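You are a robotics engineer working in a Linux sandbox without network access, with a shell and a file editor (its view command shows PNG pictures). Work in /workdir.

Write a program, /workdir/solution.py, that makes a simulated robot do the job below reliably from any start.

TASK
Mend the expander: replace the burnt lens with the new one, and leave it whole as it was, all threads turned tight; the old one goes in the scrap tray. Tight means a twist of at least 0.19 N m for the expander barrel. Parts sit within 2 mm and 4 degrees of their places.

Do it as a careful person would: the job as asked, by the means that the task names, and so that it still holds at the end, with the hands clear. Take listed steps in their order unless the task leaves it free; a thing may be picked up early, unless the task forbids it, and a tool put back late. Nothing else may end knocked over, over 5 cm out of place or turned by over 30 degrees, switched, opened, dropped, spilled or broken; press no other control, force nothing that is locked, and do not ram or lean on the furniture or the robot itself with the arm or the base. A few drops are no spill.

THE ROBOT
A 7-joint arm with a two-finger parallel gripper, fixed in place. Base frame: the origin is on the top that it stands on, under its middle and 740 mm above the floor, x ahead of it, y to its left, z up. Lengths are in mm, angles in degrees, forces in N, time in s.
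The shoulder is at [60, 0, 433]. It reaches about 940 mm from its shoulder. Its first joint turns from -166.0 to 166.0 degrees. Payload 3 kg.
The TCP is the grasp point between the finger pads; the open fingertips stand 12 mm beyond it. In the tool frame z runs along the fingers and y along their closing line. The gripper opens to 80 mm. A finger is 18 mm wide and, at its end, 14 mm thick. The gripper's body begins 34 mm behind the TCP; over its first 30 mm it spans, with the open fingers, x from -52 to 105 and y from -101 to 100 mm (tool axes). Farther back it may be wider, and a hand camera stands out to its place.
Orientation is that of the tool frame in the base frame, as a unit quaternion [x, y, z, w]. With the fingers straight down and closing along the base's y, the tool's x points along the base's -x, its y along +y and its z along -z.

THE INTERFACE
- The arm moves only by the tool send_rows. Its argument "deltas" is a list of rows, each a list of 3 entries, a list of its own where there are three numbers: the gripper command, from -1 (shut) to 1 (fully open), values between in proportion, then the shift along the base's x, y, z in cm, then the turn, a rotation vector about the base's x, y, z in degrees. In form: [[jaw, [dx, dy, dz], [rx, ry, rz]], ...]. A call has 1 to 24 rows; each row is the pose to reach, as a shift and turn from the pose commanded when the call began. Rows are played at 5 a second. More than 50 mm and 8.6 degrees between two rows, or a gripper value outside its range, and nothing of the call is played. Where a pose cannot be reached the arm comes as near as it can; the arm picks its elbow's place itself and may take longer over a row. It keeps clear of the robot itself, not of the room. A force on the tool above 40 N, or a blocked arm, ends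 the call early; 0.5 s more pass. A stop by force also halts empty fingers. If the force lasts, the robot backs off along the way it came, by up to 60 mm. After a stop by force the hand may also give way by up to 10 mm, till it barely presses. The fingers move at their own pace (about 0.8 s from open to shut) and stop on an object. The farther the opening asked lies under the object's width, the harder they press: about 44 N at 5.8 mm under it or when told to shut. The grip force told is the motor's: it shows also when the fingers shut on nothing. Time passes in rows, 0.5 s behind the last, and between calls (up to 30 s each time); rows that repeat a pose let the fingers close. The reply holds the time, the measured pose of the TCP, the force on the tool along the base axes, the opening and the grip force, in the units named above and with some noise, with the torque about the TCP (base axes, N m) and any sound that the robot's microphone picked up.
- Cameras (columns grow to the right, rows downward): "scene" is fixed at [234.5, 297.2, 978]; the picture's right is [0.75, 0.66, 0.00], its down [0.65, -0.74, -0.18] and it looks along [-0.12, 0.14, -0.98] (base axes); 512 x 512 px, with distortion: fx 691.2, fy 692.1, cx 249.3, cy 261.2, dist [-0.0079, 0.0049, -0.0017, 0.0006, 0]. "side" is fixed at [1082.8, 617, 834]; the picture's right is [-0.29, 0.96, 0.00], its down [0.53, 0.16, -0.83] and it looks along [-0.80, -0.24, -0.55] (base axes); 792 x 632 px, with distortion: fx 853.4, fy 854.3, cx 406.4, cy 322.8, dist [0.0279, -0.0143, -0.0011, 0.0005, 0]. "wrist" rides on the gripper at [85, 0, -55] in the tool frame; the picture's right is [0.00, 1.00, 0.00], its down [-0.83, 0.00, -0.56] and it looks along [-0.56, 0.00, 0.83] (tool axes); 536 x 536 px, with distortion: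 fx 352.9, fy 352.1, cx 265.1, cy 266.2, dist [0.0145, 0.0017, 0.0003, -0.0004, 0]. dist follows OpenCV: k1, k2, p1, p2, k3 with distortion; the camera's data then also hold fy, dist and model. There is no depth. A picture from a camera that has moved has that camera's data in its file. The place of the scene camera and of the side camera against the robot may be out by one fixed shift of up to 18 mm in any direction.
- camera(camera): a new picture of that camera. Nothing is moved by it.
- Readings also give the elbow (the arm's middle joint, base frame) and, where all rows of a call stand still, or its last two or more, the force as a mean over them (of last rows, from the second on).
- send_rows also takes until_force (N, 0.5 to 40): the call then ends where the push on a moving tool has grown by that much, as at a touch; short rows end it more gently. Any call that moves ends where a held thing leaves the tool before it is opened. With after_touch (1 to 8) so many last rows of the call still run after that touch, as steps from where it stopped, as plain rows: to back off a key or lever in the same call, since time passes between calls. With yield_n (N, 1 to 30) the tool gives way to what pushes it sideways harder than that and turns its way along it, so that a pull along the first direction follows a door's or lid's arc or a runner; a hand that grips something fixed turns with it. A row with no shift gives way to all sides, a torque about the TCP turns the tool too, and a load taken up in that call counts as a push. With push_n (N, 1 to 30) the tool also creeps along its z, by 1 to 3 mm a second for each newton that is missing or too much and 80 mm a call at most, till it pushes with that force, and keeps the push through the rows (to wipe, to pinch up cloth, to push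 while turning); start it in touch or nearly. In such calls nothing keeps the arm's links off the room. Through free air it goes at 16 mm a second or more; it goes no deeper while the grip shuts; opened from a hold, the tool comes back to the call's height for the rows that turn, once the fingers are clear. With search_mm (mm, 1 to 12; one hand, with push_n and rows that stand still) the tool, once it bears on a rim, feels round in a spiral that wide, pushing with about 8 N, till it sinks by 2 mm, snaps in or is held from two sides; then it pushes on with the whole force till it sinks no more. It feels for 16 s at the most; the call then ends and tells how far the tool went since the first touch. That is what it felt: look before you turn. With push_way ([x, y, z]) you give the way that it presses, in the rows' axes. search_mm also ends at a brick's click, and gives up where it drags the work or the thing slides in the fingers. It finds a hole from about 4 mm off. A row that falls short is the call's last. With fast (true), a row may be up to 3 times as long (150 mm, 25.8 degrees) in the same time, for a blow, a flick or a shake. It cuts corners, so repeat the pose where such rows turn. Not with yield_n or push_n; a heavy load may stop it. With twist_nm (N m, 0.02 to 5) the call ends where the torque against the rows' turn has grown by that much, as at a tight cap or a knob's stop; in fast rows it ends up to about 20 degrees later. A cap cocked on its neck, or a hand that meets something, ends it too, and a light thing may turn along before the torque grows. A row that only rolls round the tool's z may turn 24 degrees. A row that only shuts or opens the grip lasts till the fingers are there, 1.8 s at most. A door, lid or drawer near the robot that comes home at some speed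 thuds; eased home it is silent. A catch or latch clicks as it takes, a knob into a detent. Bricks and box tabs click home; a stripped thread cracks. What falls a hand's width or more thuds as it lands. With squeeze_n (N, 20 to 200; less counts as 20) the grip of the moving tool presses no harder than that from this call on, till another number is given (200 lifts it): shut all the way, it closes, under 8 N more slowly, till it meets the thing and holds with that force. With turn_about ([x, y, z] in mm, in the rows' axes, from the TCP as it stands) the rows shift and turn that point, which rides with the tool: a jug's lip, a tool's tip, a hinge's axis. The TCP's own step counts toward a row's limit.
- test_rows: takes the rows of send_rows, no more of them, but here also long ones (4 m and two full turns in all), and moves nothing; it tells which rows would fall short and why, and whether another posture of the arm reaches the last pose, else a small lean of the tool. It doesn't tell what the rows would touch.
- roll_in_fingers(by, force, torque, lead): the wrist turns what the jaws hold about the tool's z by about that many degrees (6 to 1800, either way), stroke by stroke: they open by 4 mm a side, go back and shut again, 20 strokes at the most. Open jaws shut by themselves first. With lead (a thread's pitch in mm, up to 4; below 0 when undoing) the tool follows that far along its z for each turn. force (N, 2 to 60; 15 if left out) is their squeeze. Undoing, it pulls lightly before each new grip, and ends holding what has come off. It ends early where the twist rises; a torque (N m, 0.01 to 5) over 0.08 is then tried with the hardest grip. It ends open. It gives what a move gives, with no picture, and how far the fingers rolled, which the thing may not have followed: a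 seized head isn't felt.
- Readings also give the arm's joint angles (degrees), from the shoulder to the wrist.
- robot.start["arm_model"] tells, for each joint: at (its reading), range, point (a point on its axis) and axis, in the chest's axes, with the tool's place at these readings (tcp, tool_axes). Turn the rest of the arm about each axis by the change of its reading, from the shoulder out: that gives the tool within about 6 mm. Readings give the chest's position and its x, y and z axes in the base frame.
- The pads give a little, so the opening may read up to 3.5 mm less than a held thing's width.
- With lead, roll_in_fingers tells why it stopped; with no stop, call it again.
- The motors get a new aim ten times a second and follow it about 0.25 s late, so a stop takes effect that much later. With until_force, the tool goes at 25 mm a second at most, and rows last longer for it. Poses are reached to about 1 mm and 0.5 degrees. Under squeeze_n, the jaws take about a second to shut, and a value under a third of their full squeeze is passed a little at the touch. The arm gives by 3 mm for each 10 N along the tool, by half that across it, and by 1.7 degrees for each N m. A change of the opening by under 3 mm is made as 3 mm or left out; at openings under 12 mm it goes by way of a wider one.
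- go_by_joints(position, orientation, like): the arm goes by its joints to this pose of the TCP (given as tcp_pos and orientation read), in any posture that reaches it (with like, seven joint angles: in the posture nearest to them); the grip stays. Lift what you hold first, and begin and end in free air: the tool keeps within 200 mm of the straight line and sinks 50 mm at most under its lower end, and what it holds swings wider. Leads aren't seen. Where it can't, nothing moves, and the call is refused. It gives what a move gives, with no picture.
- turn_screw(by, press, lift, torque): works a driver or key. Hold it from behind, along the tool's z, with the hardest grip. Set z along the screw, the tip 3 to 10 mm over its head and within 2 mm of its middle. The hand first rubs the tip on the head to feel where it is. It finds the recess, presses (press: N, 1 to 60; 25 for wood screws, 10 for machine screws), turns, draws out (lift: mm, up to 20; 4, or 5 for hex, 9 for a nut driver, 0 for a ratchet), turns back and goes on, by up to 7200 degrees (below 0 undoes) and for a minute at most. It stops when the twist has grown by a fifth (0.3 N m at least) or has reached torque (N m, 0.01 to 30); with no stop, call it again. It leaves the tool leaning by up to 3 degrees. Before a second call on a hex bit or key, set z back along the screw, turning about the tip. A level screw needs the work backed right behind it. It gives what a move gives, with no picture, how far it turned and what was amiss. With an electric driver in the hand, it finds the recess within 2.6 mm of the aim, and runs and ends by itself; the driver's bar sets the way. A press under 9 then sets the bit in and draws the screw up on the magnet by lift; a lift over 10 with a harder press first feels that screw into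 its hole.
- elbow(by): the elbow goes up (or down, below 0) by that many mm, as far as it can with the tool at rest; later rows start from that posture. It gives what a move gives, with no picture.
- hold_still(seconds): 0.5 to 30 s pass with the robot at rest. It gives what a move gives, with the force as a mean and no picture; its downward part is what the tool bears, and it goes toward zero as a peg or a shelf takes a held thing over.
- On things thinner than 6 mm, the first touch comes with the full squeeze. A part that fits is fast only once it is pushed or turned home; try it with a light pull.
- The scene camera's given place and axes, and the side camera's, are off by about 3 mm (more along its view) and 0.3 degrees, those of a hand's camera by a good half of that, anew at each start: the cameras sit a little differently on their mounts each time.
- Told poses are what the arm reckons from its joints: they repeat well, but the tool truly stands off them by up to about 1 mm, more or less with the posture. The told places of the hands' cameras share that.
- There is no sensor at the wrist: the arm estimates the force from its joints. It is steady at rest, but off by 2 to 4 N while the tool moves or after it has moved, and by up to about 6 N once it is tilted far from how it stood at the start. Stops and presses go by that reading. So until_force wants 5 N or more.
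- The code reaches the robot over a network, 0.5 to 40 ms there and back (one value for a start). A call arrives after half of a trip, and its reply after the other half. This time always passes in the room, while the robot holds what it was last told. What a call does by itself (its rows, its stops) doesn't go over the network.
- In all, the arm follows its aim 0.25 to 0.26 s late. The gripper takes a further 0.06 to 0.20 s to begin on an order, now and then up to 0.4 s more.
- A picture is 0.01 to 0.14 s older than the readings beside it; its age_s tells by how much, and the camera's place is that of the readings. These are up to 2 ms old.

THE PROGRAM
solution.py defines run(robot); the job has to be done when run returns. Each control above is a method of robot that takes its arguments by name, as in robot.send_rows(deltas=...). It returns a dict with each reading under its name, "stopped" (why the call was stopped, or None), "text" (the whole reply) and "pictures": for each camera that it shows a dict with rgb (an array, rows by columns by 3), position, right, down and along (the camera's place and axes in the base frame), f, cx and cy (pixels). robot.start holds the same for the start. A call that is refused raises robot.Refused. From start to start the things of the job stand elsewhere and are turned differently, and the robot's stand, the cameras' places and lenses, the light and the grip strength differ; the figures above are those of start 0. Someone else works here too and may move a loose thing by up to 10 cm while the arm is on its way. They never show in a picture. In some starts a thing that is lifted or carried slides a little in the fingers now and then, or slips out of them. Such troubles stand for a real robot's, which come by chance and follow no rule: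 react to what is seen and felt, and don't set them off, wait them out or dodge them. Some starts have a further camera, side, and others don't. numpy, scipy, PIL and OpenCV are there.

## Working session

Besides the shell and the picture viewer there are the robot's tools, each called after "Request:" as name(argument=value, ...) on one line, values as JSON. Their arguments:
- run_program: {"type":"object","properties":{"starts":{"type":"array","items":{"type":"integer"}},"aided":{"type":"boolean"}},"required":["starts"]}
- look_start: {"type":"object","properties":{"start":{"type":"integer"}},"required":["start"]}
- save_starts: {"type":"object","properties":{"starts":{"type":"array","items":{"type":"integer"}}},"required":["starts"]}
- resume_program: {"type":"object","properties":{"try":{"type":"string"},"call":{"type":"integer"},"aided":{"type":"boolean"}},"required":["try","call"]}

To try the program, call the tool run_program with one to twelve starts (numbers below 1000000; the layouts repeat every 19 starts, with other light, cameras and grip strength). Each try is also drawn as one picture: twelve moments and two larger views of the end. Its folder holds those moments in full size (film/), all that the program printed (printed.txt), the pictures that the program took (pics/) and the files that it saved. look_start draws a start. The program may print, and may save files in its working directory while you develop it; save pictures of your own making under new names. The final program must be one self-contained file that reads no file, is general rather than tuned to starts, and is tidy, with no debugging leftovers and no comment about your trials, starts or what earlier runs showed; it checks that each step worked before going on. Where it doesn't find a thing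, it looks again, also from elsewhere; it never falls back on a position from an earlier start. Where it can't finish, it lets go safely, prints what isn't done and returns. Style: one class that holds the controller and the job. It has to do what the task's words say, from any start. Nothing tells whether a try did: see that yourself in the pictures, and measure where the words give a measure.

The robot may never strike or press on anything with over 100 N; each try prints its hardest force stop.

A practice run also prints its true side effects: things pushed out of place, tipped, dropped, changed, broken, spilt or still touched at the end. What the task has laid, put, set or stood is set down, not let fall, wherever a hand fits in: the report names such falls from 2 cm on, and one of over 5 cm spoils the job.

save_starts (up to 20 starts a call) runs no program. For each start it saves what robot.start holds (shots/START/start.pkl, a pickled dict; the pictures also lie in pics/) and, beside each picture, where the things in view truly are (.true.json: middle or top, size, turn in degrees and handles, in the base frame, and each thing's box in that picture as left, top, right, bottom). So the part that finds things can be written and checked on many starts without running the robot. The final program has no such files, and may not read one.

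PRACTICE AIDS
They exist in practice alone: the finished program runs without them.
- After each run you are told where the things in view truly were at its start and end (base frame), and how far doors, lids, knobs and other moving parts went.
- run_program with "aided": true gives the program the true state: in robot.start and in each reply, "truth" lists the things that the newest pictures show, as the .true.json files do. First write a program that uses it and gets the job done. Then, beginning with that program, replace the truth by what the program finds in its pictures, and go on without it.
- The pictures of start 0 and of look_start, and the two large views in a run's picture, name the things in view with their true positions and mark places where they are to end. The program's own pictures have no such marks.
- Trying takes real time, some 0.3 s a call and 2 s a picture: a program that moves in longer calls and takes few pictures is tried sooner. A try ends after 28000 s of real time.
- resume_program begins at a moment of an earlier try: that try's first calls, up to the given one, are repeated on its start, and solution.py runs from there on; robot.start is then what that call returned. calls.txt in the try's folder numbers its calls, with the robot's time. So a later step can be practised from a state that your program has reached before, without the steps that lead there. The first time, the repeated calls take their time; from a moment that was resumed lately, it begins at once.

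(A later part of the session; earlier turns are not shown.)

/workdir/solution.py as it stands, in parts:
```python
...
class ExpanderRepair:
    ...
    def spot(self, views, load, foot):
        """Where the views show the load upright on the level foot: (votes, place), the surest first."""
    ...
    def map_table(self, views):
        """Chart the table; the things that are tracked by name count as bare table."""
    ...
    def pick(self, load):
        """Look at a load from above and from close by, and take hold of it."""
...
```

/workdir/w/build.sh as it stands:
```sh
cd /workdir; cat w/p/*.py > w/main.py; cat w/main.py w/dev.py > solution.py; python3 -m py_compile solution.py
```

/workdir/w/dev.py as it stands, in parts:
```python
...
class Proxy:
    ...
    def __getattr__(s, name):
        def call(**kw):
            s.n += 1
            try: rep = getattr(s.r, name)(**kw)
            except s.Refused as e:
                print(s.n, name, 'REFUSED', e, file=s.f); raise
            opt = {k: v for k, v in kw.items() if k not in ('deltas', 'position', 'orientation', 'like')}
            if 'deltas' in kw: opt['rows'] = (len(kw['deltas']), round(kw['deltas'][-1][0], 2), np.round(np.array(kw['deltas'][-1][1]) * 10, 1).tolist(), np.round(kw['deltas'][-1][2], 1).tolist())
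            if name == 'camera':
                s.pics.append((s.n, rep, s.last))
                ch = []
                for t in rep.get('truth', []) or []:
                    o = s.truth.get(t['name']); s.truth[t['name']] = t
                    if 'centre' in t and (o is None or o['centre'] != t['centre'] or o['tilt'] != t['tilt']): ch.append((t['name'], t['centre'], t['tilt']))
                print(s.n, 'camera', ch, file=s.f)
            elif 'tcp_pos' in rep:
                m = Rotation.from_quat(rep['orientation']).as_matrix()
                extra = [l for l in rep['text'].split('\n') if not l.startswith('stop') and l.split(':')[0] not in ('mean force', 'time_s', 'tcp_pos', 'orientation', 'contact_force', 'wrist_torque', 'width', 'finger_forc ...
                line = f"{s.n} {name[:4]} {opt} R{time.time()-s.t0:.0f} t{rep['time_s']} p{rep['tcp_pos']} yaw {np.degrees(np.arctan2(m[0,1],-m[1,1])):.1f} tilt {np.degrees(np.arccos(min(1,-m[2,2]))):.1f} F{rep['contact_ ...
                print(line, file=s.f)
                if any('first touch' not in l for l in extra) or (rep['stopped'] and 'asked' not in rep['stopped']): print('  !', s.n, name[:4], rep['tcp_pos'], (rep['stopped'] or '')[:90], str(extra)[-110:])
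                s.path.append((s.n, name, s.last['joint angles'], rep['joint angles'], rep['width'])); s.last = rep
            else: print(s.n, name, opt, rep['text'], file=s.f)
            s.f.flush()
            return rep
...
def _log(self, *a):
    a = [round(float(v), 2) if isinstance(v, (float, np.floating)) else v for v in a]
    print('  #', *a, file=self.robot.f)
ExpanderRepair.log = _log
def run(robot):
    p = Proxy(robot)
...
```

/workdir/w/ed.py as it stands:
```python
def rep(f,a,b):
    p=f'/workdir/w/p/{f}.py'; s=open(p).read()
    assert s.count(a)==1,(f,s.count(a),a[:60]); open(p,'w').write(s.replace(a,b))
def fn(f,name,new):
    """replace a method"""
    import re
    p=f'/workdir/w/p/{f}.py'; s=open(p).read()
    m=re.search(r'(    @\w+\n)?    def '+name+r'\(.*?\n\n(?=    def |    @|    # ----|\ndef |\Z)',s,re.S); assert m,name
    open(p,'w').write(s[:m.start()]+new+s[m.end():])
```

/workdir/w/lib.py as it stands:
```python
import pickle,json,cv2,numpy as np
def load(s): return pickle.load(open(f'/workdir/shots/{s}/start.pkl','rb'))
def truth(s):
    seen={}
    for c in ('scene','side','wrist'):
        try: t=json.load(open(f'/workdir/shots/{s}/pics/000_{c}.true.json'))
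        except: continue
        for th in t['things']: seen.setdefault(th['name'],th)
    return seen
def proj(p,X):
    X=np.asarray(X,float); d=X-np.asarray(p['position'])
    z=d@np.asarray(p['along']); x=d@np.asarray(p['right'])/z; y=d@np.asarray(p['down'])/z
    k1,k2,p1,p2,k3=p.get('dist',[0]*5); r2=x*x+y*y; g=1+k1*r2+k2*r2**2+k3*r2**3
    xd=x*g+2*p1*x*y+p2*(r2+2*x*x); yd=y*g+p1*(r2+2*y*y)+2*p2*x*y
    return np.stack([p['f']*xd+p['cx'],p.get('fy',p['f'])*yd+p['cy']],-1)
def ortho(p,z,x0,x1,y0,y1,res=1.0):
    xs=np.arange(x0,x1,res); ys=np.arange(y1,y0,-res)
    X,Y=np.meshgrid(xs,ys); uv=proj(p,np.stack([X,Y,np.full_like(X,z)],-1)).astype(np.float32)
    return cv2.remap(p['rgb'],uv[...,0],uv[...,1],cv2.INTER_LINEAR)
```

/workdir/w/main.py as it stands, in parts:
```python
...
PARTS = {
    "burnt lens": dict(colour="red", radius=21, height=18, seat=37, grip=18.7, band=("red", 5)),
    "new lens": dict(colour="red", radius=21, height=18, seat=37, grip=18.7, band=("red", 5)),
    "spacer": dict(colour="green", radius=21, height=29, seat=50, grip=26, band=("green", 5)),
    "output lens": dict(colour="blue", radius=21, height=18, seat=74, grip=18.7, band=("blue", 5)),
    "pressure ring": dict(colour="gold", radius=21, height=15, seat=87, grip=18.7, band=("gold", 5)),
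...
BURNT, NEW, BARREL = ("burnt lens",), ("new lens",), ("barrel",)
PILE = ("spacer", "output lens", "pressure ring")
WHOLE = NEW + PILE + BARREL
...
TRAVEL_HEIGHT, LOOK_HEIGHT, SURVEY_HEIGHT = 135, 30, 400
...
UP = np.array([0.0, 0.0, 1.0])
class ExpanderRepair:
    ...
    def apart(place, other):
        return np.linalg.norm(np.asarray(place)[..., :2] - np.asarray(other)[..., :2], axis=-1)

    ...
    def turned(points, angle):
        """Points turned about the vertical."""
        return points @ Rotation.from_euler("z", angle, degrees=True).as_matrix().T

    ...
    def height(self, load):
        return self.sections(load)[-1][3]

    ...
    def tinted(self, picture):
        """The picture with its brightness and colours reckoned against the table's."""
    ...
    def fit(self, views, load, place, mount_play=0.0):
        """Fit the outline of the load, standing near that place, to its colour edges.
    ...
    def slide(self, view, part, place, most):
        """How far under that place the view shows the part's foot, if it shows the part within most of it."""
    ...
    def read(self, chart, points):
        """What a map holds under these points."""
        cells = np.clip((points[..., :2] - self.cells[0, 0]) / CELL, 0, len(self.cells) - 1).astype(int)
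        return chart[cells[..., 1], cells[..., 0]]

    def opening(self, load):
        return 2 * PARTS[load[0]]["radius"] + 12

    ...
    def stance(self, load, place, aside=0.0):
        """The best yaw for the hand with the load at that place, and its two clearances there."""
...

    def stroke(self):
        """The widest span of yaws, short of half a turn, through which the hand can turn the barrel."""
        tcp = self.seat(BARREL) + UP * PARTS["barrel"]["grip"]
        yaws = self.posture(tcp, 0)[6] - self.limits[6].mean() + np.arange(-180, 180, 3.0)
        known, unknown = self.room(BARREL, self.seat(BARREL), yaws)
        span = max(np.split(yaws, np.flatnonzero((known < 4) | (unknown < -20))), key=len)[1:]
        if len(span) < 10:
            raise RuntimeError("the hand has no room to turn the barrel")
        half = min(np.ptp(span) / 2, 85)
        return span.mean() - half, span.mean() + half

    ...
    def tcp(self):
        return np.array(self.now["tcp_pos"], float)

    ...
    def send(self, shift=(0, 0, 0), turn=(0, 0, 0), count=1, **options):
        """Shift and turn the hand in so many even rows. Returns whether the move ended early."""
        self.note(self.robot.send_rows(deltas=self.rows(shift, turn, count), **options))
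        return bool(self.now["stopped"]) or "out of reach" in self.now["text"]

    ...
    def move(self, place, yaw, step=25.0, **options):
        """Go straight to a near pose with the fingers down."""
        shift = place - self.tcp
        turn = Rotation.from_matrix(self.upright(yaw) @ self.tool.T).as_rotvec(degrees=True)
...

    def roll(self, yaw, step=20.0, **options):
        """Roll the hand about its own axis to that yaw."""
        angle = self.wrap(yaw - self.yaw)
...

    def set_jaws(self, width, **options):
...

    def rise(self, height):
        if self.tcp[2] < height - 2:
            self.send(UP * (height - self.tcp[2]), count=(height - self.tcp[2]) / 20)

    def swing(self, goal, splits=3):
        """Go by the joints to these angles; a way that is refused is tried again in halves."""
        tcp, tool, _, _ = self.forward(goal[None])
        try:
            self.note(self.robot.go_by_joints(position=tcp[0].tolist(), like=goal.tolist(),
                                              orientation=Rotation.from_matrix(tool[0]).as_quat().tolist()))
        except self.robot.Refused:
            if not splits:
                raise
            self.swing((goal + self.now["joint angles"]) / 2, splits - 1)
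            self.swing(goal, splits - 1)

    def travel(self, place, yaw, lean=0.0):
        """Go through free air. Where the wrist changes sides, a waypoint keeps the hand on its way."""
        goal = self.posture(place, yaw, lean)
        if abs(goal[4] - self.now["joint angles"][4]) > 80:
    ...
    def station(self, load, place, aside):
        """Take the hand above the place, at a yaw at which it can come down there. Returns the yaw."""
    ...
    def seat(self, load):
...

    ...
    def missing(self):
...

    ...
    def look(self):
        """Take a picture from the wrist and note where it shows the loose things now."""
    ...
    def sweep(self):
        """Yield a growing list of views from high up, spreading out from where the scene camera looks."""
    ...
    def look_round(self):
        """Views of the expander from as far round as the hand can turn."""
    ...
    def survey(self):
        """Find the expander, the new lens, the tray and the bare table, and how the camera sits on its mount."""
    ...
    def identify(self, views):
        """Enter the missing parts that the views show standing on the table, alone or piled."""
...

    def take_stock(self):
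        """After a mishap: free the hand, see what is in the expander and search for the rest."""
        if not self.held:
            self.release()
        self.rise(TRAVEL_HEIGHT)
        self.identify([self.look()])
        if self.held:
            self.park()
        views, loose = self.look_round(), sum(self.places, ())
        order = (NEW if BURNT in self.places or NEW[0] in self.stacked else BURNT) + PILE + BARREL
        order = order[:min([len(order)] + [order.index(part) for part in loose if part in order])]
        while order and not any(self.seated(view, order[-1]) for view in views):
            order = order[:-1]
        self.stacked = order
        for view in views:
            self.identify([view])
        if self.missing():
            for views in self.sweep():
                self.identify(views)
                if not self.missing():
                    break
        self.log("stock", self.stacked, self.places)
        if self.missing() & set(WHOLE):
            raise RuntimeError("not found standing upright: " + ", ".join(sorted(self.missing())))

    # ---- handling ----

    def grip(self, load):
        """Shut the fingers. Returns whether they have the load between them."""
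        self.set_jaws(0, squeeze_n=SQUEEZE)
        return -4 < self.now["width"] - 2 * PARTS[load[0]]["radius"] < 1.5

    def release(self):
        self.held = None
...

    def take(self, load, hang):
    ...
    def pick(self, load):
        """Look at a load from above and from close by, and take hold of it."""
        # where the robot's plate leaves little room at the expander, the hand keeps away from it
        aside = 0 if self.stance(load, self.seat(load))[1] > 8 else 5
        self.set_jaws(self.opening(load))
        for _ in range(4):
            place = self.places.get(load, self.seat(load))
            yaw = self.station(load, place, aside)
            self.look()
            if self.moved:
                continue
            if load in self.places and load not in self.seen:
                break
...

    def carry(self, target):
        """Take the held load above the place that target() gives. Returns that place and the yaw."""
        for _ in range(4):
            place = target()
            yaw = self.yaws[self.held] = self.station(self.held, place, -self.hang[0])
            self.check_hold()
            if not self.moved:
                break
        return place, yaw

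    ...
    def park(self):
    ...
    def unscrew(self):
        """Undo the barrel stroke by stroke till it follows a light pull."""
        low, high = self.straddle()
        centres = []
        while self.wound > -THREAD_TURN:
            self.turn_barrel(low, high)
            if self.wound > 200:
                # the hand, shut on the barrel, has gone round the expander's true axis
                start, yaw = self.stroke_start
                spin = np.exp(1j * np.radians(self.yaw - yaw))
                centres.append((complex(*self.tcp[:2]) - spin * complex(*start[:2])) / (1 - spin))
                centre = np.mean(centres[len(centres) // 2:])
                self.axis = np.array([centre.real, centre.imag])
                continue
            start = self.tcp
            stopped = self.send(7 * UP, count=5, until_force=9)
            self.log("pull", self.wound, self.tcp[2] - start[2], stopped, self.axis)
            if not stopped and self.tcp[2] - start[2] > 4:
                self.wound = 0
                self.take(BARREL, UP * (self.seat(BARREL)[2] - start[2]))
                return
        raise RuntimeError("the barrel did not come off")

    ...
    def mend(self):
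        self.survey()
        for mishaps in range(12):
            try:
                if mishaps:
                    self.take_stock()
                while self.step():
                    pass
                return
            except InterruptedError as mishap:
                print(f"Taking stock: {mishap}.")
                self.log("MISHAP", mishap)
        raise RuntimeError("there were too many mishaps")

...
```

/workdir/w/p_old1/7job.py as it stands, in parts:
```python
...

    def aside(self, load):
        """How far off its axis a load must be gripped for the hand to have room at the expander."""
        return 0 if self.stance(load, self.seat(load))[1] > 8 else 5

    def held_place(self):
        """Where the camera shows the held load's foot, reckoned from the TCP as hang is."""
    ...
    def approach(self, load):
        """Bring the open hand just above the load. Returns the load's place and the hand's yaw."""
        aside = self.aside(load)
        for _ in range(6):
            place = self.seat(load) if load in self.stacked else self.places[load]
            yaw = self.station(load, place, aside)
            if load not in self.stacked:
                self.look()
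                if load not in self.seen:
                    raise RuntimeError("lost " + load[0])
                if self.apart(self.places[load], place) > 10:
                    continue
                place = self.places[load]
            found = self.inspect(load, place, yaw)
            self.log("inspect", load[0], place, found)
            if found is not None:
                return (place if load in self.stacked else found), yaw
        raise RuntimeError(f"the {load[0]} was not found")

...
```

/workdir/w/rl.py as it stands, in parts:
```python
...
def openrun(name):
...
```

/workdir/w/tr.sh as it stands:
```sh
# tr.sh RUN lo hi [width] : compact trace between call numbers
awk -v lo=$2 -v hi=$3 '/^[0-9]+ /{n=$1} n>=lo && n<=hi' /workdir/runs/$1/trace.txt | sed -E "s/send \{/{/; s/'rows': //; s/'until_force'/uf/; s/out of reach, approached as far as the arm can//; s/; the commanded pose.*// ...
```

```bash
cd /workdir/w; cat > e.py <<'EOF'
from ed import *
fn('5move','rise','''    def rise(self, height):
        """Lift the hand straight up. It lets go of a load that sticks, and rolls back where joint 7 runs out."""
        for _ in range(4):
            if self.tcp[2] > height - 3:
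                return
            if self.send(UP * (height - self.tcp[2]), count=(height - self.tcp[2]) / 20):
                if self.now["stopped"]:
                    self.release()
                    raise InterruptedError("the hand was held back on its way up")
                self.roll(self.yaw + 25 * np.sign(self.now["joint angles"][6] - self.limits[6].mean()))
        raise RuntimeError("the hand cannot be lifted clear")

''')
rep('5move','''            self.swing(goal, splits - 1)

''','''            self.swing(goal, splits - 1)
        if self.now["stopped"]:
            raise InterruptedError("the arm met something on its way")

''')
rep('7job','''                self.take(BARREL, UP * (self.seat(BARREL)[2] - start[2]))
''','''                self.take(BARREL, UP * (self.seat(BARREL)[2] - start[2]))
                self.roll((low + high) / 2)
''')
rep('7job','''        self.survey()
        for mishaps in range(12):
            try:
                if mishaps:
                    self.take_stock()
''','''        prepare = self.survey
        for _ in range(12):
            try:
                prepare()
                prepare = self.take_stock
''')
rep('7job','''        # where the robot's plate leaves little room at the expander, the hand keeps away from it
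        aside = 0 if self.stance(load, self.seat(load))[1] > 8 else 5
''','''        aside = self.aside(load)
''')
rep('4room','''    def stroke(self):''','''    def aside(self, load):
        """How far off the load's axis to grip: the robot's plate may leave little room at the expander."""
        return 0 if self.stance(load, self.seat(load))[1] > 8 else 5

    def stroke(self):''')
rep('7job','''    def carry(self, target):''','''    def square(self, load):
        """Pinch a load from two sides, so that parts that lie askew drop into one another."""
        place, aside = self.places.get(load, self.seat(load)), self.aside(load)
        pinch = np.array([aside, 0, max(PARTS[load[0]]["grip"], self.height(load) - 16)])
        self.set_jaws(self.opening(load))
        for _ in range(2):
            yaw = self.station(load, place, aside)
            if not self.move(place + self.turned(pinch, yaw), yaw, step=5, until_force=8):
                self.grip(load)
                self.release()
            self.yaws[load] = yaw + 90

    def carry(self, target):''')
fn('6find','seated','''    def present(self, view, part):
        """Whether the view shows the part's colour in the expander, at about its height."""
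        return self.slide(view, part, self.seat((part,)), 10) is not None

    def seated(self, view, part):
        """Whether the view shows the part square in its seat with nothing on top of it."""
        if part == "barrel":
            return self.present(view, part)
        place, share, _ = self.fit([view], (part,), self.seat((part,)))
        self.log("seated", part, place[:2] - self.axis, share)
        return share > 0.55 and self.apart(place, self.axis) < 3

''')
fn('6find','take_stock','''    def take_stock(self):
        """After a mishap: free the hand, see what is in the expander, search for the rest and square the piles."""
        if not self.held:
            self.release()
        self.rise(TRAVEL_HEIGHT)
        self.identify([self.look()])
        if self.held:
            self.park()
        views, loose = self.look_round(), sum(self.places, ())
        order = (NEW if BURNT in self.places or NEW[0] in self.stacked else BURNT) + PILE + BARREL
        order = order[:min([len(order)] + [order.index(part) for part in loose if part in order])]
        while order and not any(self.present(view, order[-1]) for view in views):
            order = order[:-1]
        self.stacked = order
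        for view in views:
            self.identify([view])
        if self.missing():
            for wide in self.sweep():
                self.identify(wide)
                if not self.missing():
                    break
        self.log("stock", self.stacked, self.places)
        if self.missing() & set(WHOLE):
            raise RuntimeError("not found standing upright: " + ", ".join(sorted(self.missing())))
        if order and not any(self.seated(view, order[-1]) for view in views):
            self.square(order[1:] or order)
            raise InterruptedError("the parts in the expander lay askew")
        for load in self.places:
            if len(load) > 1:
                self.square(load)

''')
s=open('dev.py').read()
s=s.replace("    print('  #', *a, file=self.robot.f)\n","""    print('  #', *a, file=self.robot.f)
    if a[0] == 'MISHAP': pickle.dump({k: v for k, v in self.__dict__.items() if k not in ('robot', 'now', 'cells')}, open('state%d.pkl' % self.robot.n, 'wb'))
""").replace("if any('first touch' not in l for l in extra) or (rep['stopped'] and 'asked' not in rep['stopped']): print('  !', s.n, name[:4], rep['tcp_pos'], (rep['stopped'] or '')[:90], str(extra)[-110:])",
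"if any('first touch' not in l for l in extra) or (rep['stopped'] and 'asked' not in rep['stopped']): print('  !', s.n, name[:4], round(rep['tcp_pos'][2]), (rep['stopped'] or '').replace('stopped in ', '')[:45], str(extra)[-70:])")
open('dev.py','w').write(s)
EOF
python3 e.py; cd ..; sh w/build.sh; cd w; cat > t7.py <<'EOF'
from rl import *
for run in ('028_start44','028_start43','028_start45','026_start2'):
    e,P=openrun(run); out=[]
    e.axis=np.array(P[max(P)]['truth']['expander barrel']['centre'][:2],float); e.wound=0
    for c,p in P.items():
        T=p['truth']; tcp=np.array(p['last']['tcp_pos'])
        if e.apart(tcp,e.axis)<10 and 120<tcp[2]<200 and p['last']['width']>48:
            v=e.tinted(p)
            tr=''.join(k for k,ns in (('r',('new lens','burnt lens')),('g',('spacer tube',)),('b',('output lens',)),('y',('pressure ring',)),('B',('expander barrel',))) if any(n in T and e.apart(T[n]['centre'],e.axis)<6 for n in ns))
            out.append(f"{c}:{tr}/"+''.join(k for k,n in zip('rgbyB',WHOLE) if e.present(v,n)))
    print(run,*out)
EOF
python3 t7.py; cat exp.sh; grep -h "camera \[(" ../runs/028_start45/trace.txt | grep "ring" | cut -c1-200 | tail -7
```

```text
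028_start44 12:byB/ 14:byB/B 16:byB/B 18:byB/B 80:rgby/rgby 82:rgby/rgby 98:r/r 162:rgby/rgby 176:rgbyB/rgby 183:rgbyB/B 252:rgbyB/B
028_start43 12:byB/B 14:byB/B 16:byB/B 18:byB/B 110:rgby/rgby 112:rgby/rgby 132:r/r 192:rgby/rgby 210:rgbyB/rgby 217:rgbyB/B 299:rgbyB/B
028_start45 12:byB/B 14:byB/B 16:byB/B 18:byB/B 84:rgby/rgby 86:rgby/rgby 106:r/r 160:r/r 162:r/r 164:r/r 166:r/r 188:rgby/rgby 206:rgbyB/rgby 213:rgbyB/B 270:rgbyB/B
026_start2 12:byB/B 71:rgby/rgby 73:rgby/rgby 75:rgby/rgby 77:rgby/rgby 82:rgby/rgby 84:rgby/rgby 94:rgby/rgby 98:rgby/rgby 100:rgby/rgby 118:r/r 173:rgby/rgby 187:rgby/rgby 189:rgby/rgby 212:rgbyB/rgby 219:rgbyB/B 280:rgbyB/B
# usage: sh w/exp.sh START < tail
cd /workdir; cat w/p/*.py > w/main.py; cat w/main.py w/dev.py - > solution.py
python3 - $1 <<'E'
import sys
s=open('/workdir/solution.py').read()
s=s.replace('robot.start["arm_model"]','MODEL').replace("class ExpanderRepair:","import pickle\nS0=pickle.load(open('/workdir/shots/%s/start.pkl','rb')); MODEL=S0['arm_model']\nclass ExpanderRepair:"%sys.argv[1]).replace('+ robot.start["chest position"], self.tool\n','+ robot.start["chest position"], Rotation.from_quat(S0["orientation"]).as_matrix()\n')
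open('/workdir/solution.py','w').write(s)
E
96 camera [('spacer tube', [513.0, 200.0, 127.0], 0), ('output lens', [513.0, 200.0, 145.0], 0), ('pressure ring', [514.0, 200.0, 157.0], 0), ('guard base', [880.0, 107.0, 70.0], 0), ('guard leaflet',
101 camera [('spacer tube', [513.0, 200.0, 15.0], 0), ('output lens', [513.0, 200.0, 33.0], 0), ('pressure ring', [514.0, 200.0, 45.0], 0), ('knurled nut', [817.0, -38.0, 15.0], 0), ('knurled nut', [8
155 camera [('spacer tube', [511.0, 194.0, 15.0], 0), ('output lens', [511.0, 194.0, 33.0], 0), ('pressure ring', [513.0, 197.0, 48.0], 13), ('knurled nut', [817.0, -38.0, 15.0], 0), ('knurled nut', [
183 camera [('spacer tube', [278.0, 99.0, 126.0], 0), ('output lens', [278.0, 98.0, 145.0], 0), ('pressure ring', [279.0, 101.0, 160.0], 12)]
188 camera [('spacer tube', [279.0, 97.0, 65.0], 0), ('output lens', [279.0, 97.0, 83.0], 0), ('pressure ring', [281.0, 100.0, 98.0], 11)]
206 camera [('spacer tube', [281.0, 97.0, 65.0], 0), ('output lens', [281.0, 97.0, 83.0], 0), ('pressure ring', [282.0, 97.0, 95.0], 0), ('expander barrel', [280.0, 98.0, 151.0], 1)]
213 camera [('output lens', [280.0, 98.0, 83.0], 0), ('pressure ring', [280.0, 98.0, 95.0], 0), ('expander barrel', [280.0, 97.0, 73.0], 0)]
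```

```bash
cd /workdir/w; cat > mkstate.py <<'EOF'
from rl import *
run=sys.argv[1]; e,P=openrun(run); ks=sorted(P); V=[e.tinted(P[k]) for k in ks[:3]]
for l in open(f'/workdir/runs/{run}/trace.txt'):
    if '# pull' in l: e.axis=np.array(l.split('[')[-1].split(']')[0].split(),float)
e.tray=[t for t in map(e.spot_tray,V) if t is not None][-1]; e.places[NEW]=e.spot(V,NEW,0)[0][1]; e.map_table(V)
T=P[max(k for k in ks if k<int(sys.argv[2]))]['truth']
e.places={BARREL:np.r_[T['expander barrel']['centre'][:2],0.],BURNT:np.r_[T['burnt lens']['centre'][:2],4.]}; e.stacked=NEW; e.wound=0; e.jaw=-1
pickle.dump({k:v for k,v in e.__dict__.items() if k not in('robot','now','cells','log')},open(f'/workdir/runs/{run}/state{sys.argv[2]}.pkl','wb'))
EOF
python3 mkstate.py 029_start44 150; python3 mkstate.py 028_start45 152; cat > res.sh <<'EOF'
# res.sh RUN CALL : build for resume_program with the state saved at that call
s=${1##*start}; sh /workdir/w/exp.sh $((s % 19)) <<E

def _run(robot):
    e = ExpanderRepair(robot); e.__dict__.update(pickle.load(open('/workdir/runs/$1/state$2.pkl', 'rb'))); e.survey = e.take_stock
    $3
    e.run()
E
EOF
sh res.sh 029_start44 150 "e.tighten = lambda: setattr(e, 'tight', True)"; tail -5 ../solution.py; sed -n 148,152p ../runs/029_start44/calls.txt | cut -c1-150
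```

```text
def _run(robot):
    e = ExpanderRepair(robot); e.__dict__.update(pickle.load(open('/workdir/runs/029_start44/state150.pkl', 'rb'))); e.survey = e.take_stock
    e.tighten = lambda: setattr(e, 'tight', True)
    e.run()
148 240.6 s send_rows
149 241.9 s send_rows
150 242.9 s send_rows
151 242.9 s camera
152 245.6 s send_rows
```

Request:
resume_program(try="029_start44", call=150, aided=true)

```text
start 44: the program ran to its end; ended at 359 s after 70 calls; force stops 0; side effects: none; picture: runs/030_start44/film.png
truly, at the start (base frame, mm): new lens middle [4.0, -293.0, 9.0], turned 114.0 degrees; output lens middle [97.0, -280.0, 83.0], turned -90.0 degrees; pressure ring middle [97.0, -280.0, 95.0], turned -90.0 degrees; expander barrel middle [97.0, -280.0, 69.0], turned -90.0 degrees; exp scrap top [118.0, -437.0, 4.0], turned 117.0 degrees; scrap tray middle [118.0, -437.0, 13.0], turned 117.0 degrees; guard roof middle [62.0, -670.0, 16.0], turned -90.0 degrees; slotted post middle [207.0, -635.0, 55.0], turned -92.0 degrees
truly, at the end (base frame, mm): new lens middle [97.0, -280.0, 46.0], turned 114.0 degrees; output lens middle [97.0, -280.0, 83.0], turned -108.0 degrees; pressure ring middle [97.0, -281.0, 95.0], turned -108.0 degrees; expander barrel middle [97.0, -280.0, 73.0], turned -103.0 degrees; burnt lens middle [118.0, -438.0, 13.0], turned -114.0 degrees; exp scrap top [118.0, -437.0, 4.0], turned 117.0 degrees; scrap tray middle [118.0, -437.0, 13.0], turned 117.0 degrees; expander leaflet middle [384.0, -355.0, 133.0], turned -93.0 degrees; slotted post middle [207.0, -635.0, 55.0], turned -92.0 degrees; guard roof middle [62.0, -670.0, 16.0], turned -90.0 degrees
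The expander is mended.
```

```bash
cd /workdir; sh w/tr.sh 030_start44 0 45 170 | grep -v "go_b\|camera \[\]\|test_rows" | sed -E "s/,\('knurled.*//; s/ q\[.*\]//" | tail -28
```

```text
  # identified ('spacer','output lens','pressure ring') [ -11.73 -435.77    0.  ]
5 {(2,np.float64(0.55),[-0.2,0.1,44.9])} R9 t253.1 p[97.0,-279.7,186.5] yaw -76.5 tilt 0.3 F[-0.9,0.3,-1.4] w62.0 0.0  
7 {(11,np.float64(0.55),[0.3,-0.4,-45.5],[0.3,-0.2,-84.9])} R14 t257.4 p[97.3,-280.2,140.8] yaw -161.4 tilt 0.4 F[-0.6,0.4,2.0] w62.0 0.0  
9 {(11,np.float64(0.55),[0.0,0.1,0.2],[-0.3,-0.2,85.0])} R20 t262.0 p[97.6,-280.5,140.7] yaw -76.4 tilt 0.3 F[-0.5,-0.2,0.3] w62.0 0.0  
11 {(11,np.float64(0.55),[-0.2,0.4,0.3],[-0.0,0.4,85.0])} R25 t266.7 p[97.2,-280.3,140.6] yaw 8.6 tilt 0.1 F[-1.2,0.1,0.5] w62.0 0.0  
  # stock ('new lens',) {('barrel',): array([ -87.92,-196.36,   0.  ]),('burnt lens',): array([ 118.,-438.,   4.]),('spacer','output lens','pressure ring'): array([ -11.7
  # seated new lens [0.54 0.29] 0.9
13 {(2,0.35,[0.0,0.0,0.0])} R30 t269.2 p[97.4,-280.1,140.5] yaw 8.4 tilt 0.1 F[-1.2,0.0,0.4] w54.0 0.0  
17 {uf: 8,(20,0.35,[-0.5,0.1,-99.0])} R36 t278.6 p[-12.6,-435.8,35.9] yaw -159.3 tilt 0.2 F[0.2,0.0,2.4] w54.0 0.0  
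18 {'squeeze_n': 40,(2,-1.0,[0.0,0.0,0.0])} R40 t280.2 p[-12.5,-435.8,36.1] yaw -159.3 tilt 0.2 F[0.0,0.0,2.5] w41.2 40.9  
19 {(2,np.float64(0.33),[0.0,0.0,0.0])} R41 t281.5 p[-12.5,-435.8,36.1] yaw -159.3 tilt 0.2 F[0.0,0.0,2.3] w53.2 0.1  
20 {(5,np.float64(0.33),[0.0,0.0,98.9])} R42 t283.1 p[-12.1,-435.4,135.0] yaw -159.3 tilt 0.2 F[-0.5,-1.0,0.1] w53.2 0.2  
23 {uf: 8,(20,np.float64(0.33),[0.4,0.0,-98.7])} R45 t289.6 p[-11.4,-435.8,36.3] yaw -102.5 tilt 0.3 F[-0.6,-0.9,2.2] w53.2 0.1  
24 {'squeeze_n': 40,(2,-1.0,[0.0,0.0,0.0])} R49 t291.2 p[-11.4,-435.7,36.4] yaw -102.5 tilt 0.3 F[-0.3,-0.4,2.0] w41.2 41.1  
25 {(2,np.float64(0.33),[0.0,0.0,0.0])} R50 t292.4 p[-11.4,-435.7,36.3] yaw -102.5 tilt 0.3 F[-0.1,-0.5,2.0] w53.2 0.0  
26 {(2,0.35,[0.0,0.0,0.0])} R51 t293.3 p[-11.4,-435.7,36.4] yaw -102.5 tilt 0.3 F[-0.2,-0.5,2.0] w53.2 0.1  
27 {(5,0.35,[0.0,0.0,98.6])} R52 t294.8 p[-11.7,-435.4,134.9] yaw -102.5 tilt 0.3 F[-1.5,-0.9,-1.2] w53.2 0.1  
30 camera [('spacer tube',[-12.0,-436.0,15.0],0),('output lens',[-12.0,-436.0,33.0],0),('pressure ring',[-12.0,-436.0,45.0],0)
31 {uf: 10,(3,0.35,[0.9,0.2,-52.9])} R60 t305.3 p[-10.9,-434.9,81.9] yaw -12.4 tilt 0.1 F[-1.3,-0.8,1.5] w53.2 0.0  
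32 camera [('knurled nut',[-38.0,-817.0,15.0],0)
  # inspect spacer [ -11.05 -435.46    0.  ] [-0.35 -0.22  0.  ] 1.0
33 {uf: 8,(11,0.35,[-0.5,-0.8,-50.9])} R64 t308.9 p[-11.2,-436.5,31.2] yaw -12.1 tilt 0.3 F[-0.4,0.3,2.0] w53.2 0.1  
34 {uf: 8,(3,0.35,[-0.2,0.8,-5.2])} R65 t310.1 p[-11.4,-435.0,25.7] yaw -12.4 tilt 0.1 F[-0.3,-0.5,0.9] w53.2 0.0  
35 {'squeeze_n': 40,(2,-1.0,[0.0,0.0,0.0])} R68 t311.7 p[-11.9,-435.7,25.9] yaw -12.4 tilt 0.1 F[0.2,0.1,1.1] w41.5 40.7  
36 {(6,-1.0,[0.0,0.0,112.0])} R73 t313.4 p[-11.3,-435.0,137.6] yaw -12.4 tilt 0.2 F[-0.7,-0.8,-2.5] w41.5 40.5  
44 camera [('spacer tube',[97.0,-280.0,127.0],0),('output lens',[97.0,-280.0,146.0],0),('pressure ring',[97.0,-280.0,157.0],0)]
  # hold spacer -1.0 [  0.49   0.   -25.9 ]
45 {uf: 8,(11,-1.0,[-0.4,0.0,-51.4])} R120 t324.8 p[97.0,-280.4,86.0] yaw -12.4 tilt 0.2 F[-0.1,-0.1,-0.5] w41.5 40.6  
```

```bash
cd /workdir; grep camera runs/030_start44/trace.txt | head -1 | cut -c1-400; cat > w/cyc.py <<'EOF'

_step = ExpanderRepair.step
def _cyc(self):
    if not hasattr(self, 'cycle'): self.cycle, self.undo = 0, False
    if self.cycle < 4 and (self.stacked == WHOLE[:-1] or self.undo):
        self.undo = True
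        if not self.stacked:
            self.undo = False; self.cycle += 1; self.log('CYCLE', self.cycle); self.pick(BARREL); self.park(); return True
        self.pick(self.stacked[1:] or NEW); self.park(); return True
    return self.stacked != WHOLE and _step(self)
ExpanderRepair.step = _cyc
EOF
sh w/build.sh; cat w/cyc.py >> solution.py
```

```text
2 camera [('spacer tube', [-13.0, -436.0, 15.0], 0), ('burnt lens', [118.0, -438.0, 13.0], 0), ('knurled nut', [-38.0, -817.0, 15.0], 0), ('knurled nut', [-38.0, -859.0, 15.0], 0)]
```

Request:
run_program(starts=[1,2,4,7,9,12,44,45], aided=true)

```text
start 1: the program ran to its end; ended at 884 s after 574 calls; force stops 0; side effects: none; picture: runs/031_start1/film.png
truly, at the start (base frame, mm): new lens middle [30.0, -475.0, 9.0], turned 64.0 degrees; output lens middle [97.0, -280.0, 83.0], turned -90.0 degrees; pressure ring middle [97.0, -280.0, 95.0], turned -90.0 degrees; expander barrel middle [97.0, -280.0, 69.0], turned -90.0 degrees; exp scrap top [163.0, -451.0, 4.0], turned -103.0 degrees; scrap tray middle [163.0, -451.0, 13.0], turned -103.0 degrees; slotted post middle [207.0, -635.0, 55.0], turned -92.0 degrees; guard roof middle [62.0, -670.0, 16.0], turned -90.0 degrees; beam dump middle [207.0, -725.0, 18.0], turned -90.0 degrees
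truly, at the end (base frame, mm): new lens middle [97.0, -280.0, 46.0], turned 62.0 degrees; output lens middle [98.0, -280.0, 83.0], turned 163.0 degrees; pressure ring middle [98.0, -280.0, 95.0], turned 163.0 degrees; expander barrel middle [97.0, -280.0, 73.0], turned -99.0 degrees; exp scrap top [163.0, -451.0, 4.0], turned -103.0 degrees; scrap tray middle [163.0, -451.0, 13.0], turned -103.0 degrees; expander leaflet middle [396.0, -194.0, 133.0], turned -93.0 degrees; slotted post middle [207.0, -635.0, 55.0], turned -92.0 degrees; guard roof middle [62.0, -670.0, 16.0], turned -90.0 degrees
Not done: the barrel has not been tightened.

start 2: the program ran to its end; ended at 735 s after 452 calls; force stops 0; side effects: none; picture: runs/031_start2/film.png
truly, at the start (base frame, mm): new lens middle [262.0, -25.0, 9.0], turned 94.0 degrees; output lens middle [280.0, 47.0, 83.0], turned 0.0 degrees; pressure ring middle [280.0, 47.0, 95.0], turned 0.0 degrees; expander barrel middle [280.0, 47.0, 69.0], turned 0.0 degrees; exp scrap top [495.0, 92.0, 4.0], turned -2.0 degrees; scrap tray middle [495.0, 92.0, 13.0], turned -2.0 degrees; slotted post middle [635.0, 157.0, 55.0], turned -2.0 degrees; guard roof middle [670.0, 12.0, 16.0], turned 0.0 degrees; beam dump middle [725.0, 157.0, 18.0], turned 0.0 degrees
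truly, at the end (base frame, mm): new lens middle [280.0, 47.0, 46.0], turned 94.0 degrees; spacer tube middle [281.0, 47.0, 65.0], turned 3.0 degrees; output lens middle [282.0, 43.0, 87.0], turned 4.0 degrees; pressure ring middle [476.0, 237.0, 8.0], turned -42.0 degrees; expander barrel middle [368.0, -112.0, 39.0], turned -28.0 degrees; burnt lens middle [497.0, 91.0, 13.0], turned -58.0 degrees; exp scrap top [495.0, 92.0, 4.0], turned -2.0 degrees; scrap tray middle [495.0, 92.0, 13.0], turned -2.0 degrees; expander leaflet middle [165.0, 327.0, 133.0], turned -12.0 degrees; slotted post middle [635.0, 157.0, 55.0], turned -2.0 degrees; guard roof middle [670.0, 12.0, 16.0], turned 0.0 degrees
Taking stock: the spacer has slipped out of the fingers.
  ! 185 send 23 row 11: the force on the tool changed by as m ['the forearm leant on something, up to 5 N']
Taking stock: the parts in the expander lay askew.
Taking stock: the parts in the expander lay askew.
Taking stock: the parts in the expander lay askew.
Taking stock: the parts in the expander lay askew.
Taking stock: the parts in the expander lay askew.
Taking stock: the parts in the expander lay askew.
Taking stock: the parts in the expander lay askew.
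Taking stock: the parts in the expander lay askew.
Taking stock: the parts in the expander lay askew.
Taking stock: the parts in the expander lay askew.
Taking stock: the parts in the expander lay askew.
Stopped: there were too many mishaps.
Not done: the expander is not whole; the barrel has not been tightened.

start 4: the program ran to its end; ended at 1043 s after 660 calls; force stops 0; side effects: none; picture: runs/031_start4/film.png
truly, at the start (base frame, mm): new lens middle [180.0, -280.0, 9.0], turned 153.0 degrees; output lens middle [97.0, -280.0, 83.0], turned -90.0 degrees; pressure ring middle [97.0, -280.0, 95.0], turned -90.0 degrees; expander barrel middle [97.0, -280.0, 69.0], turned -90.0 degrees; exp scrap top [175.0, -489.0, 4.0], turned -88.0 degrees; scrap tray middle [175.0, -489.0, 13.0], turned -88.0 degrees; slotted post middle [207.0, -635.0, 55.0], turned -92.0 degrees; expander leaflet middle [364.0, -250.0, 133.0], turned -95.0 degrees
truly, at the end (base frame, mm): new lens middle [97.0, -280.0, 46.0], turned 167.0 degrees; output lens middle [97.0, -280.0, 83.0], turned -146.0 degrees; pressure ring middle [97.0, -280.0, 95.0], turned -146.0 degrees; expander barrel middle [97.0, -280.0, 73.0], turned -140.0 degrees; exp scrap top [175.0, -489.0, 4.0], turned -88.0 degrees; scrap tray middle [175.0, -489.0, 13.0], turned -88.0 degrees; expander leaflet middle [364.0, -250.0, 133.0], turned -95.0 degrees; slotted post middle [207.0, -635.0, 55.0], turned -92.0 degrees; guard roof middle [62.0, -670.0, 16.0], turned -90.0 degrees
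  ! 451 send 103 row 5: the held thing left the tool; the comm []
Taking stock: the new lens has slipped out of the fingers.
Not done: the barrel has not been tightened.

start 7: the program ran to its end; ended at 419 s after 256 calls; force stops 0; side effects: exp barrel on the floor; picture: runs/031_start7/film.png
truly, at the start (base frame, mm): new lens middle [347.0, -17.0, 9.0], turned 150.0 degrees; output lens middle [280.0, 97.0, 83.0], turned 0.0 degrees; pressure ring middle [280.0, 97.0, 95.0], turned 0.0 degrees; expander barrel middle [280.0, 97.0, 69.0], turned 0.0 degrees; exp scrap top [419.0, 124.0, 4.0], turned 118.0 degrees; scrap tray middle [419.0, 124.0, 13.0], turned 118.0 degrees; slotted post middle [635.0, 207.0, 55.0], turned -2.0 degrees; expander leaflet middle [304.0, 388.0, 133.0], turned 1.0 degrees; guard roof middle [670.0, 62.0, 16.0], turned 0.0 degrees; beam dump middle [725.0, 207.0, 18.0], turned 0.0 degrees
truly, at the end (base frame, mm): new lens middle [203.0, 127.0, 9.0], turned -58.0 degrees; spacer tube middle [296.0, -42.0, 15.0], turned 98.0 degrees; output lens middle [295.0, -42.0, 33.0], turned 104.0 degrees; pressure ring middle [295.0, -42.0, 45.0], turned 104.0 degrees; expander barrel middle [274.0, -64.0, -701.0], turned 44.0 degrees; burnt lens middle [420.0, 123.0, 13.0], turned -42.0 degrees; exp scrap top [419.0, 124.0, 4.0], turned 118.0 degrees; scrap tray middle [419.0, 124.0, 13.0], turned 118.0 degrees; slotted post middle [635.0, 207.0, 55.0], turned -2.0 degrees
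  ! 192 send 136 row 4: the held thing left the tool; the comm []
Taking stock: the new lens has slipped out of the fingers.
  ! 228 send 170 row 6: the held thing left the tool; the comm []
  ! 229 send 170  ['heard: thud']
Taking stock: the hand was held back on its way up.
Stopped: not found standing upright: barrel.
Not done: the new lens is not fitted; the expander is not whole; the barrel has not been tightened.

start 9: the program ran to its end; ended at 451 s after 284 calls; force stops 0; side effects: none; picture: runs/031_start9/film.png
truly, at the start (base frame, mm): new lens middle [261.0, 327.0, 9.0], turned 105.0 degrees; output lens middle [94.0, 302.0, 83.0], turned 45.0 degrees; pressure ring middle [94.0, 302.0, 95.0], turned 45.0 degrees; expander barrel middle [94.0, 302.0, 69.0], turned 45.0 degrees; exp scrap top [178.0, 454.0, 4.0], turned 27.0 degrees; guard roof middle [394.0, 553.0, 16.0], turned 45.0 degrees; scrap tray middle [178.0, 454.0, 13.0], turned 27.0 degrees; slotted post middle [267.0, 631.0, 55.0], turned 43.0 degrees; knurled nut middle [569.0, 586.0, 15.0], turned 45.0 degrees
truly, at the end (base frame, mm): new lens middle [94.0, 302.0, 46.0], turned -152.0 degrees; spacer tube middle [263.0, 317.0, 15.0], turned 16.0 degrees; output lens middle [200.0, 362.0, 18.0], turned 92.0 degrees; pressure ring middle [193.0, 383.0, 8.0], turned 88.0 degrees; expander barrel middle [222.0, 187.0, 39.0], turned -19.0 degrees; burnt lens middle [180.0, 458.0, 13.0], turned -57.0 degrees; exp scrap top [178.0, 455.0, 4.0], turned 26.0 degrees; expander leaflet middle [-140.0, 465.0, 133.0], turned 43.0 degrees; scrap tray middle [178.0, 455.0, 13.0], turned 26.0 degrees
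  ! 254 send 123 row 6: the held thing left the tool; the comm []
Taking stock: the spacer has slipped out of the fingers.
Stopped: not found standing upright: pressure ring.
Not done: the expander is not whole; the barrel has not been tightened.

start 12: the program ran to its end; ended at 816 s after 543 calls; force stops 0; side effects: none; picture: runs/031_start12/film.png
truly, at the start (base frame, mm): new lens middle [49.0, 349.0, 9.0], turned -9.0 degrees; output lens middle [153.0, 330.0, 83.0], turned 90.0 degrees; pressure ring middle [153.0, 330.0, 95.0], turned 90.0 degrees; expander barrel middle [153.0, 330.0, 69.0], turned 90.0 degrees; exp scrap top [129.0, 543.0, 4.0], turned 88.0 degrees; scrap tray middle [129.0, 543.0, 13.0], turned 88.0 degrees; slotted post middle [43.0, 685.0, 55.0], turned 88.0 degrees; guard roof middle [188.0, 720.0, 16.0], turned 90.0 degrees; expander leaflet middle [-131.0, 447.0, 133.0], turned 99.0 degrees
truly, at the end (base frame, mm): new lens middle [153.0, 330.0, 46.0], turned -25.0 degrees; output lens middle [153.0, 330.0, 83.0], turned 93.0 degrees; pressure ring middle [153.0, 330.0, 95.0], turned 93.0 degrees; expander barrel middle [153.0, 330.0, 73.0], turned 148.0 degrees; burnt lens middle [131.0, 542.0, 13.0], turned 27.0 degrees; exp scrap top [129.0, 543.0, 4.0], turned 88.0 degrees; scrap tray middle [129.0, 543.0, 13.0], turned 88.0 degrees; expander leaflet middle [-131.0, 447.0, 133.0], turned 99.0 degrees; slotted post middle [43.0, 685.0, 55.0], turned 88.0 degrees; guard roof middle [188.0, 720.0, 16.0], turned 90.0 degrees
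Not done: the barrel has not been tightened.

start 44: the program ran to its end; ended at 344 s after 205 calls; force stops 1, the hardest at 40 N; side effects: none; picture: runs/031_start44/film.png
truly, at the start (base frame, mm): new lens middle [4.0, -293.0, 9.0], turned 114.0 degrees; output lens middle [97.0, -280.0, 83.0], turned -90.0 degrees; pressure ring middle [97.0, -280.0, 95.0], turned -90.0 degrees; expander barrel middle [97.0, -280.0, 69.0], turned -90.0 degrees; exp scrap top [118.0, -437.0, 4.0], turned 117.0 degrees; scrap tray middle [118.0, -437.0, 13.0], turned 117.0 degrees; guard roof middle [62.0, -670.0, 16.0], turned -90.0 degrees; slotted post middle [207.0, -635.0, 55.0], turned -92.0 degrees
truly, at the end (base frame, mm): new lens middle [98.0, -280.0, 46.0], turned 117.0 degrees; spacer tube middle [-26.0, -442.0, 15.0], turned -102.0 degrees; output lens middle [-25.0, -442.0, 39.0], turned -110.0 degrees; pressure ring middle [-33.0, -442.0, 47.0], turned -110.0 degrees; expander barrel middle [-88.0, -195.0, 39.0], turned -16.0 degrees; burnt lens middle [113.0, -437.0, 13.0], turned -115.0 degrees; exp scrap top [118.0, -437.0, 4.0], turned 117.0 degrees; expander leaflet middle [384.0, -355.0, 133.0], turned -93.0 degrees; scrap tray middle [118.0, -437.0, 13.0], turned 117.0 degrees; slotted post middle [207.0, -635.0, 55.0], turned -92.0 degrees
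  ! 69 send 98 row 2: the force on the tool passed its limit []
Taking stock: the hand was held back on its way up.
  ! 175 send 108 row 5: the held thing left the tool; the comm []
Taking stock: the spacer has slipped out of the fingers.
Stopped: not found standing upright: output lens, spacer.
Not done: the expander is not whole; the barrel has not been tightened.

start 45: the program ran to its end; ended at 261 s after 169 calls; force stops 11, the hardest at 40 N; side effects: none; picture: runs/031_start45/film.png
truly, at the start (base frame, mm): new lens middle [347.0, -17.0, 9.0], turned 150.0 degrees; output lens middle [280.0, 97.0, 83.0], turned 0.0 degrees; pressure ring middle [280.0, 97.0, 95.0], turned 0.0 degrees; expander barrel middle [280.0, 97.0, 69.0], turned 0.0 degrees; exp scrap top [419.0, 124.0, 4.0], turned 118.0 degrees; scrap tray middle [419.0, 124.0, 13.0], turned 118.0 degrees; guard roof middle [670.0, 62.0, 16.0], turned 0.0 degrees; slotted post middle [635.0, 207.0, 55.0], turned -2.0 degrees
truly, at the end (base frame, mm): new lens middle [347.0, -17.0, 9.0], turned 150.0 degrees; output lens middle [280.0, 96.0, 83.0], turned 0.0 degrees; pressure ring middle [280.0, 96.0, 95.0], turned 0.0 degrees; expander barrel middle [280.0, 97.0, 73.0], turned 10.0 degrees; exp scrap top [419.0, 124.0, 4.0], turned 118.0 degrees; scrap tray middle [419.0, 124.0, 13.0], turned 118.0 degrees; expander leaflet middle [304.0, 388.0, 133.0], turned 1.0 degrees; slotted post middle [635.0, 207.0, 55.0], turned -2.0 degrees; guard roof middle [670.0, 62.0, 16.0], turned 0.0 degrees
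  ! 69 send 170 row 4: the held thing left the tool; the comm []
Taking stock: the barrel has slipped out of the fingers.
  ! 88 send 92 row 7: the force on the tool passed its limit []
  ! 94 send 92 row 5: the force on the tool passed its limit []
  ! 106 send 92 row 3: the force on the tool passed its limit []
  ! 124 send 92 row 6: the force on the tool passed its limit []
  ! 130 send 91 row 7: the force on the tool passed its limit []
  ! 136 send 92 row 5: the force on the tool passed its limit []
  ! 142 send 93 row 9: the force on the tool passed its limit []
  ! 148 send 92 row 8: the force on the tool passed its limit []
  ! 154 send 92 row 6: the force on the tool passed its limit []
  ! 160 send 92 row 7: the force on the tool passed its limit []
  ! 166 send 92 row 6: the force on the tool passed its limit []
Stopped: the barrel did not come off.
Not done: the burnt lens is not in the scrap tray; the new lens is not fitted; the barrel has not been tightened.
```

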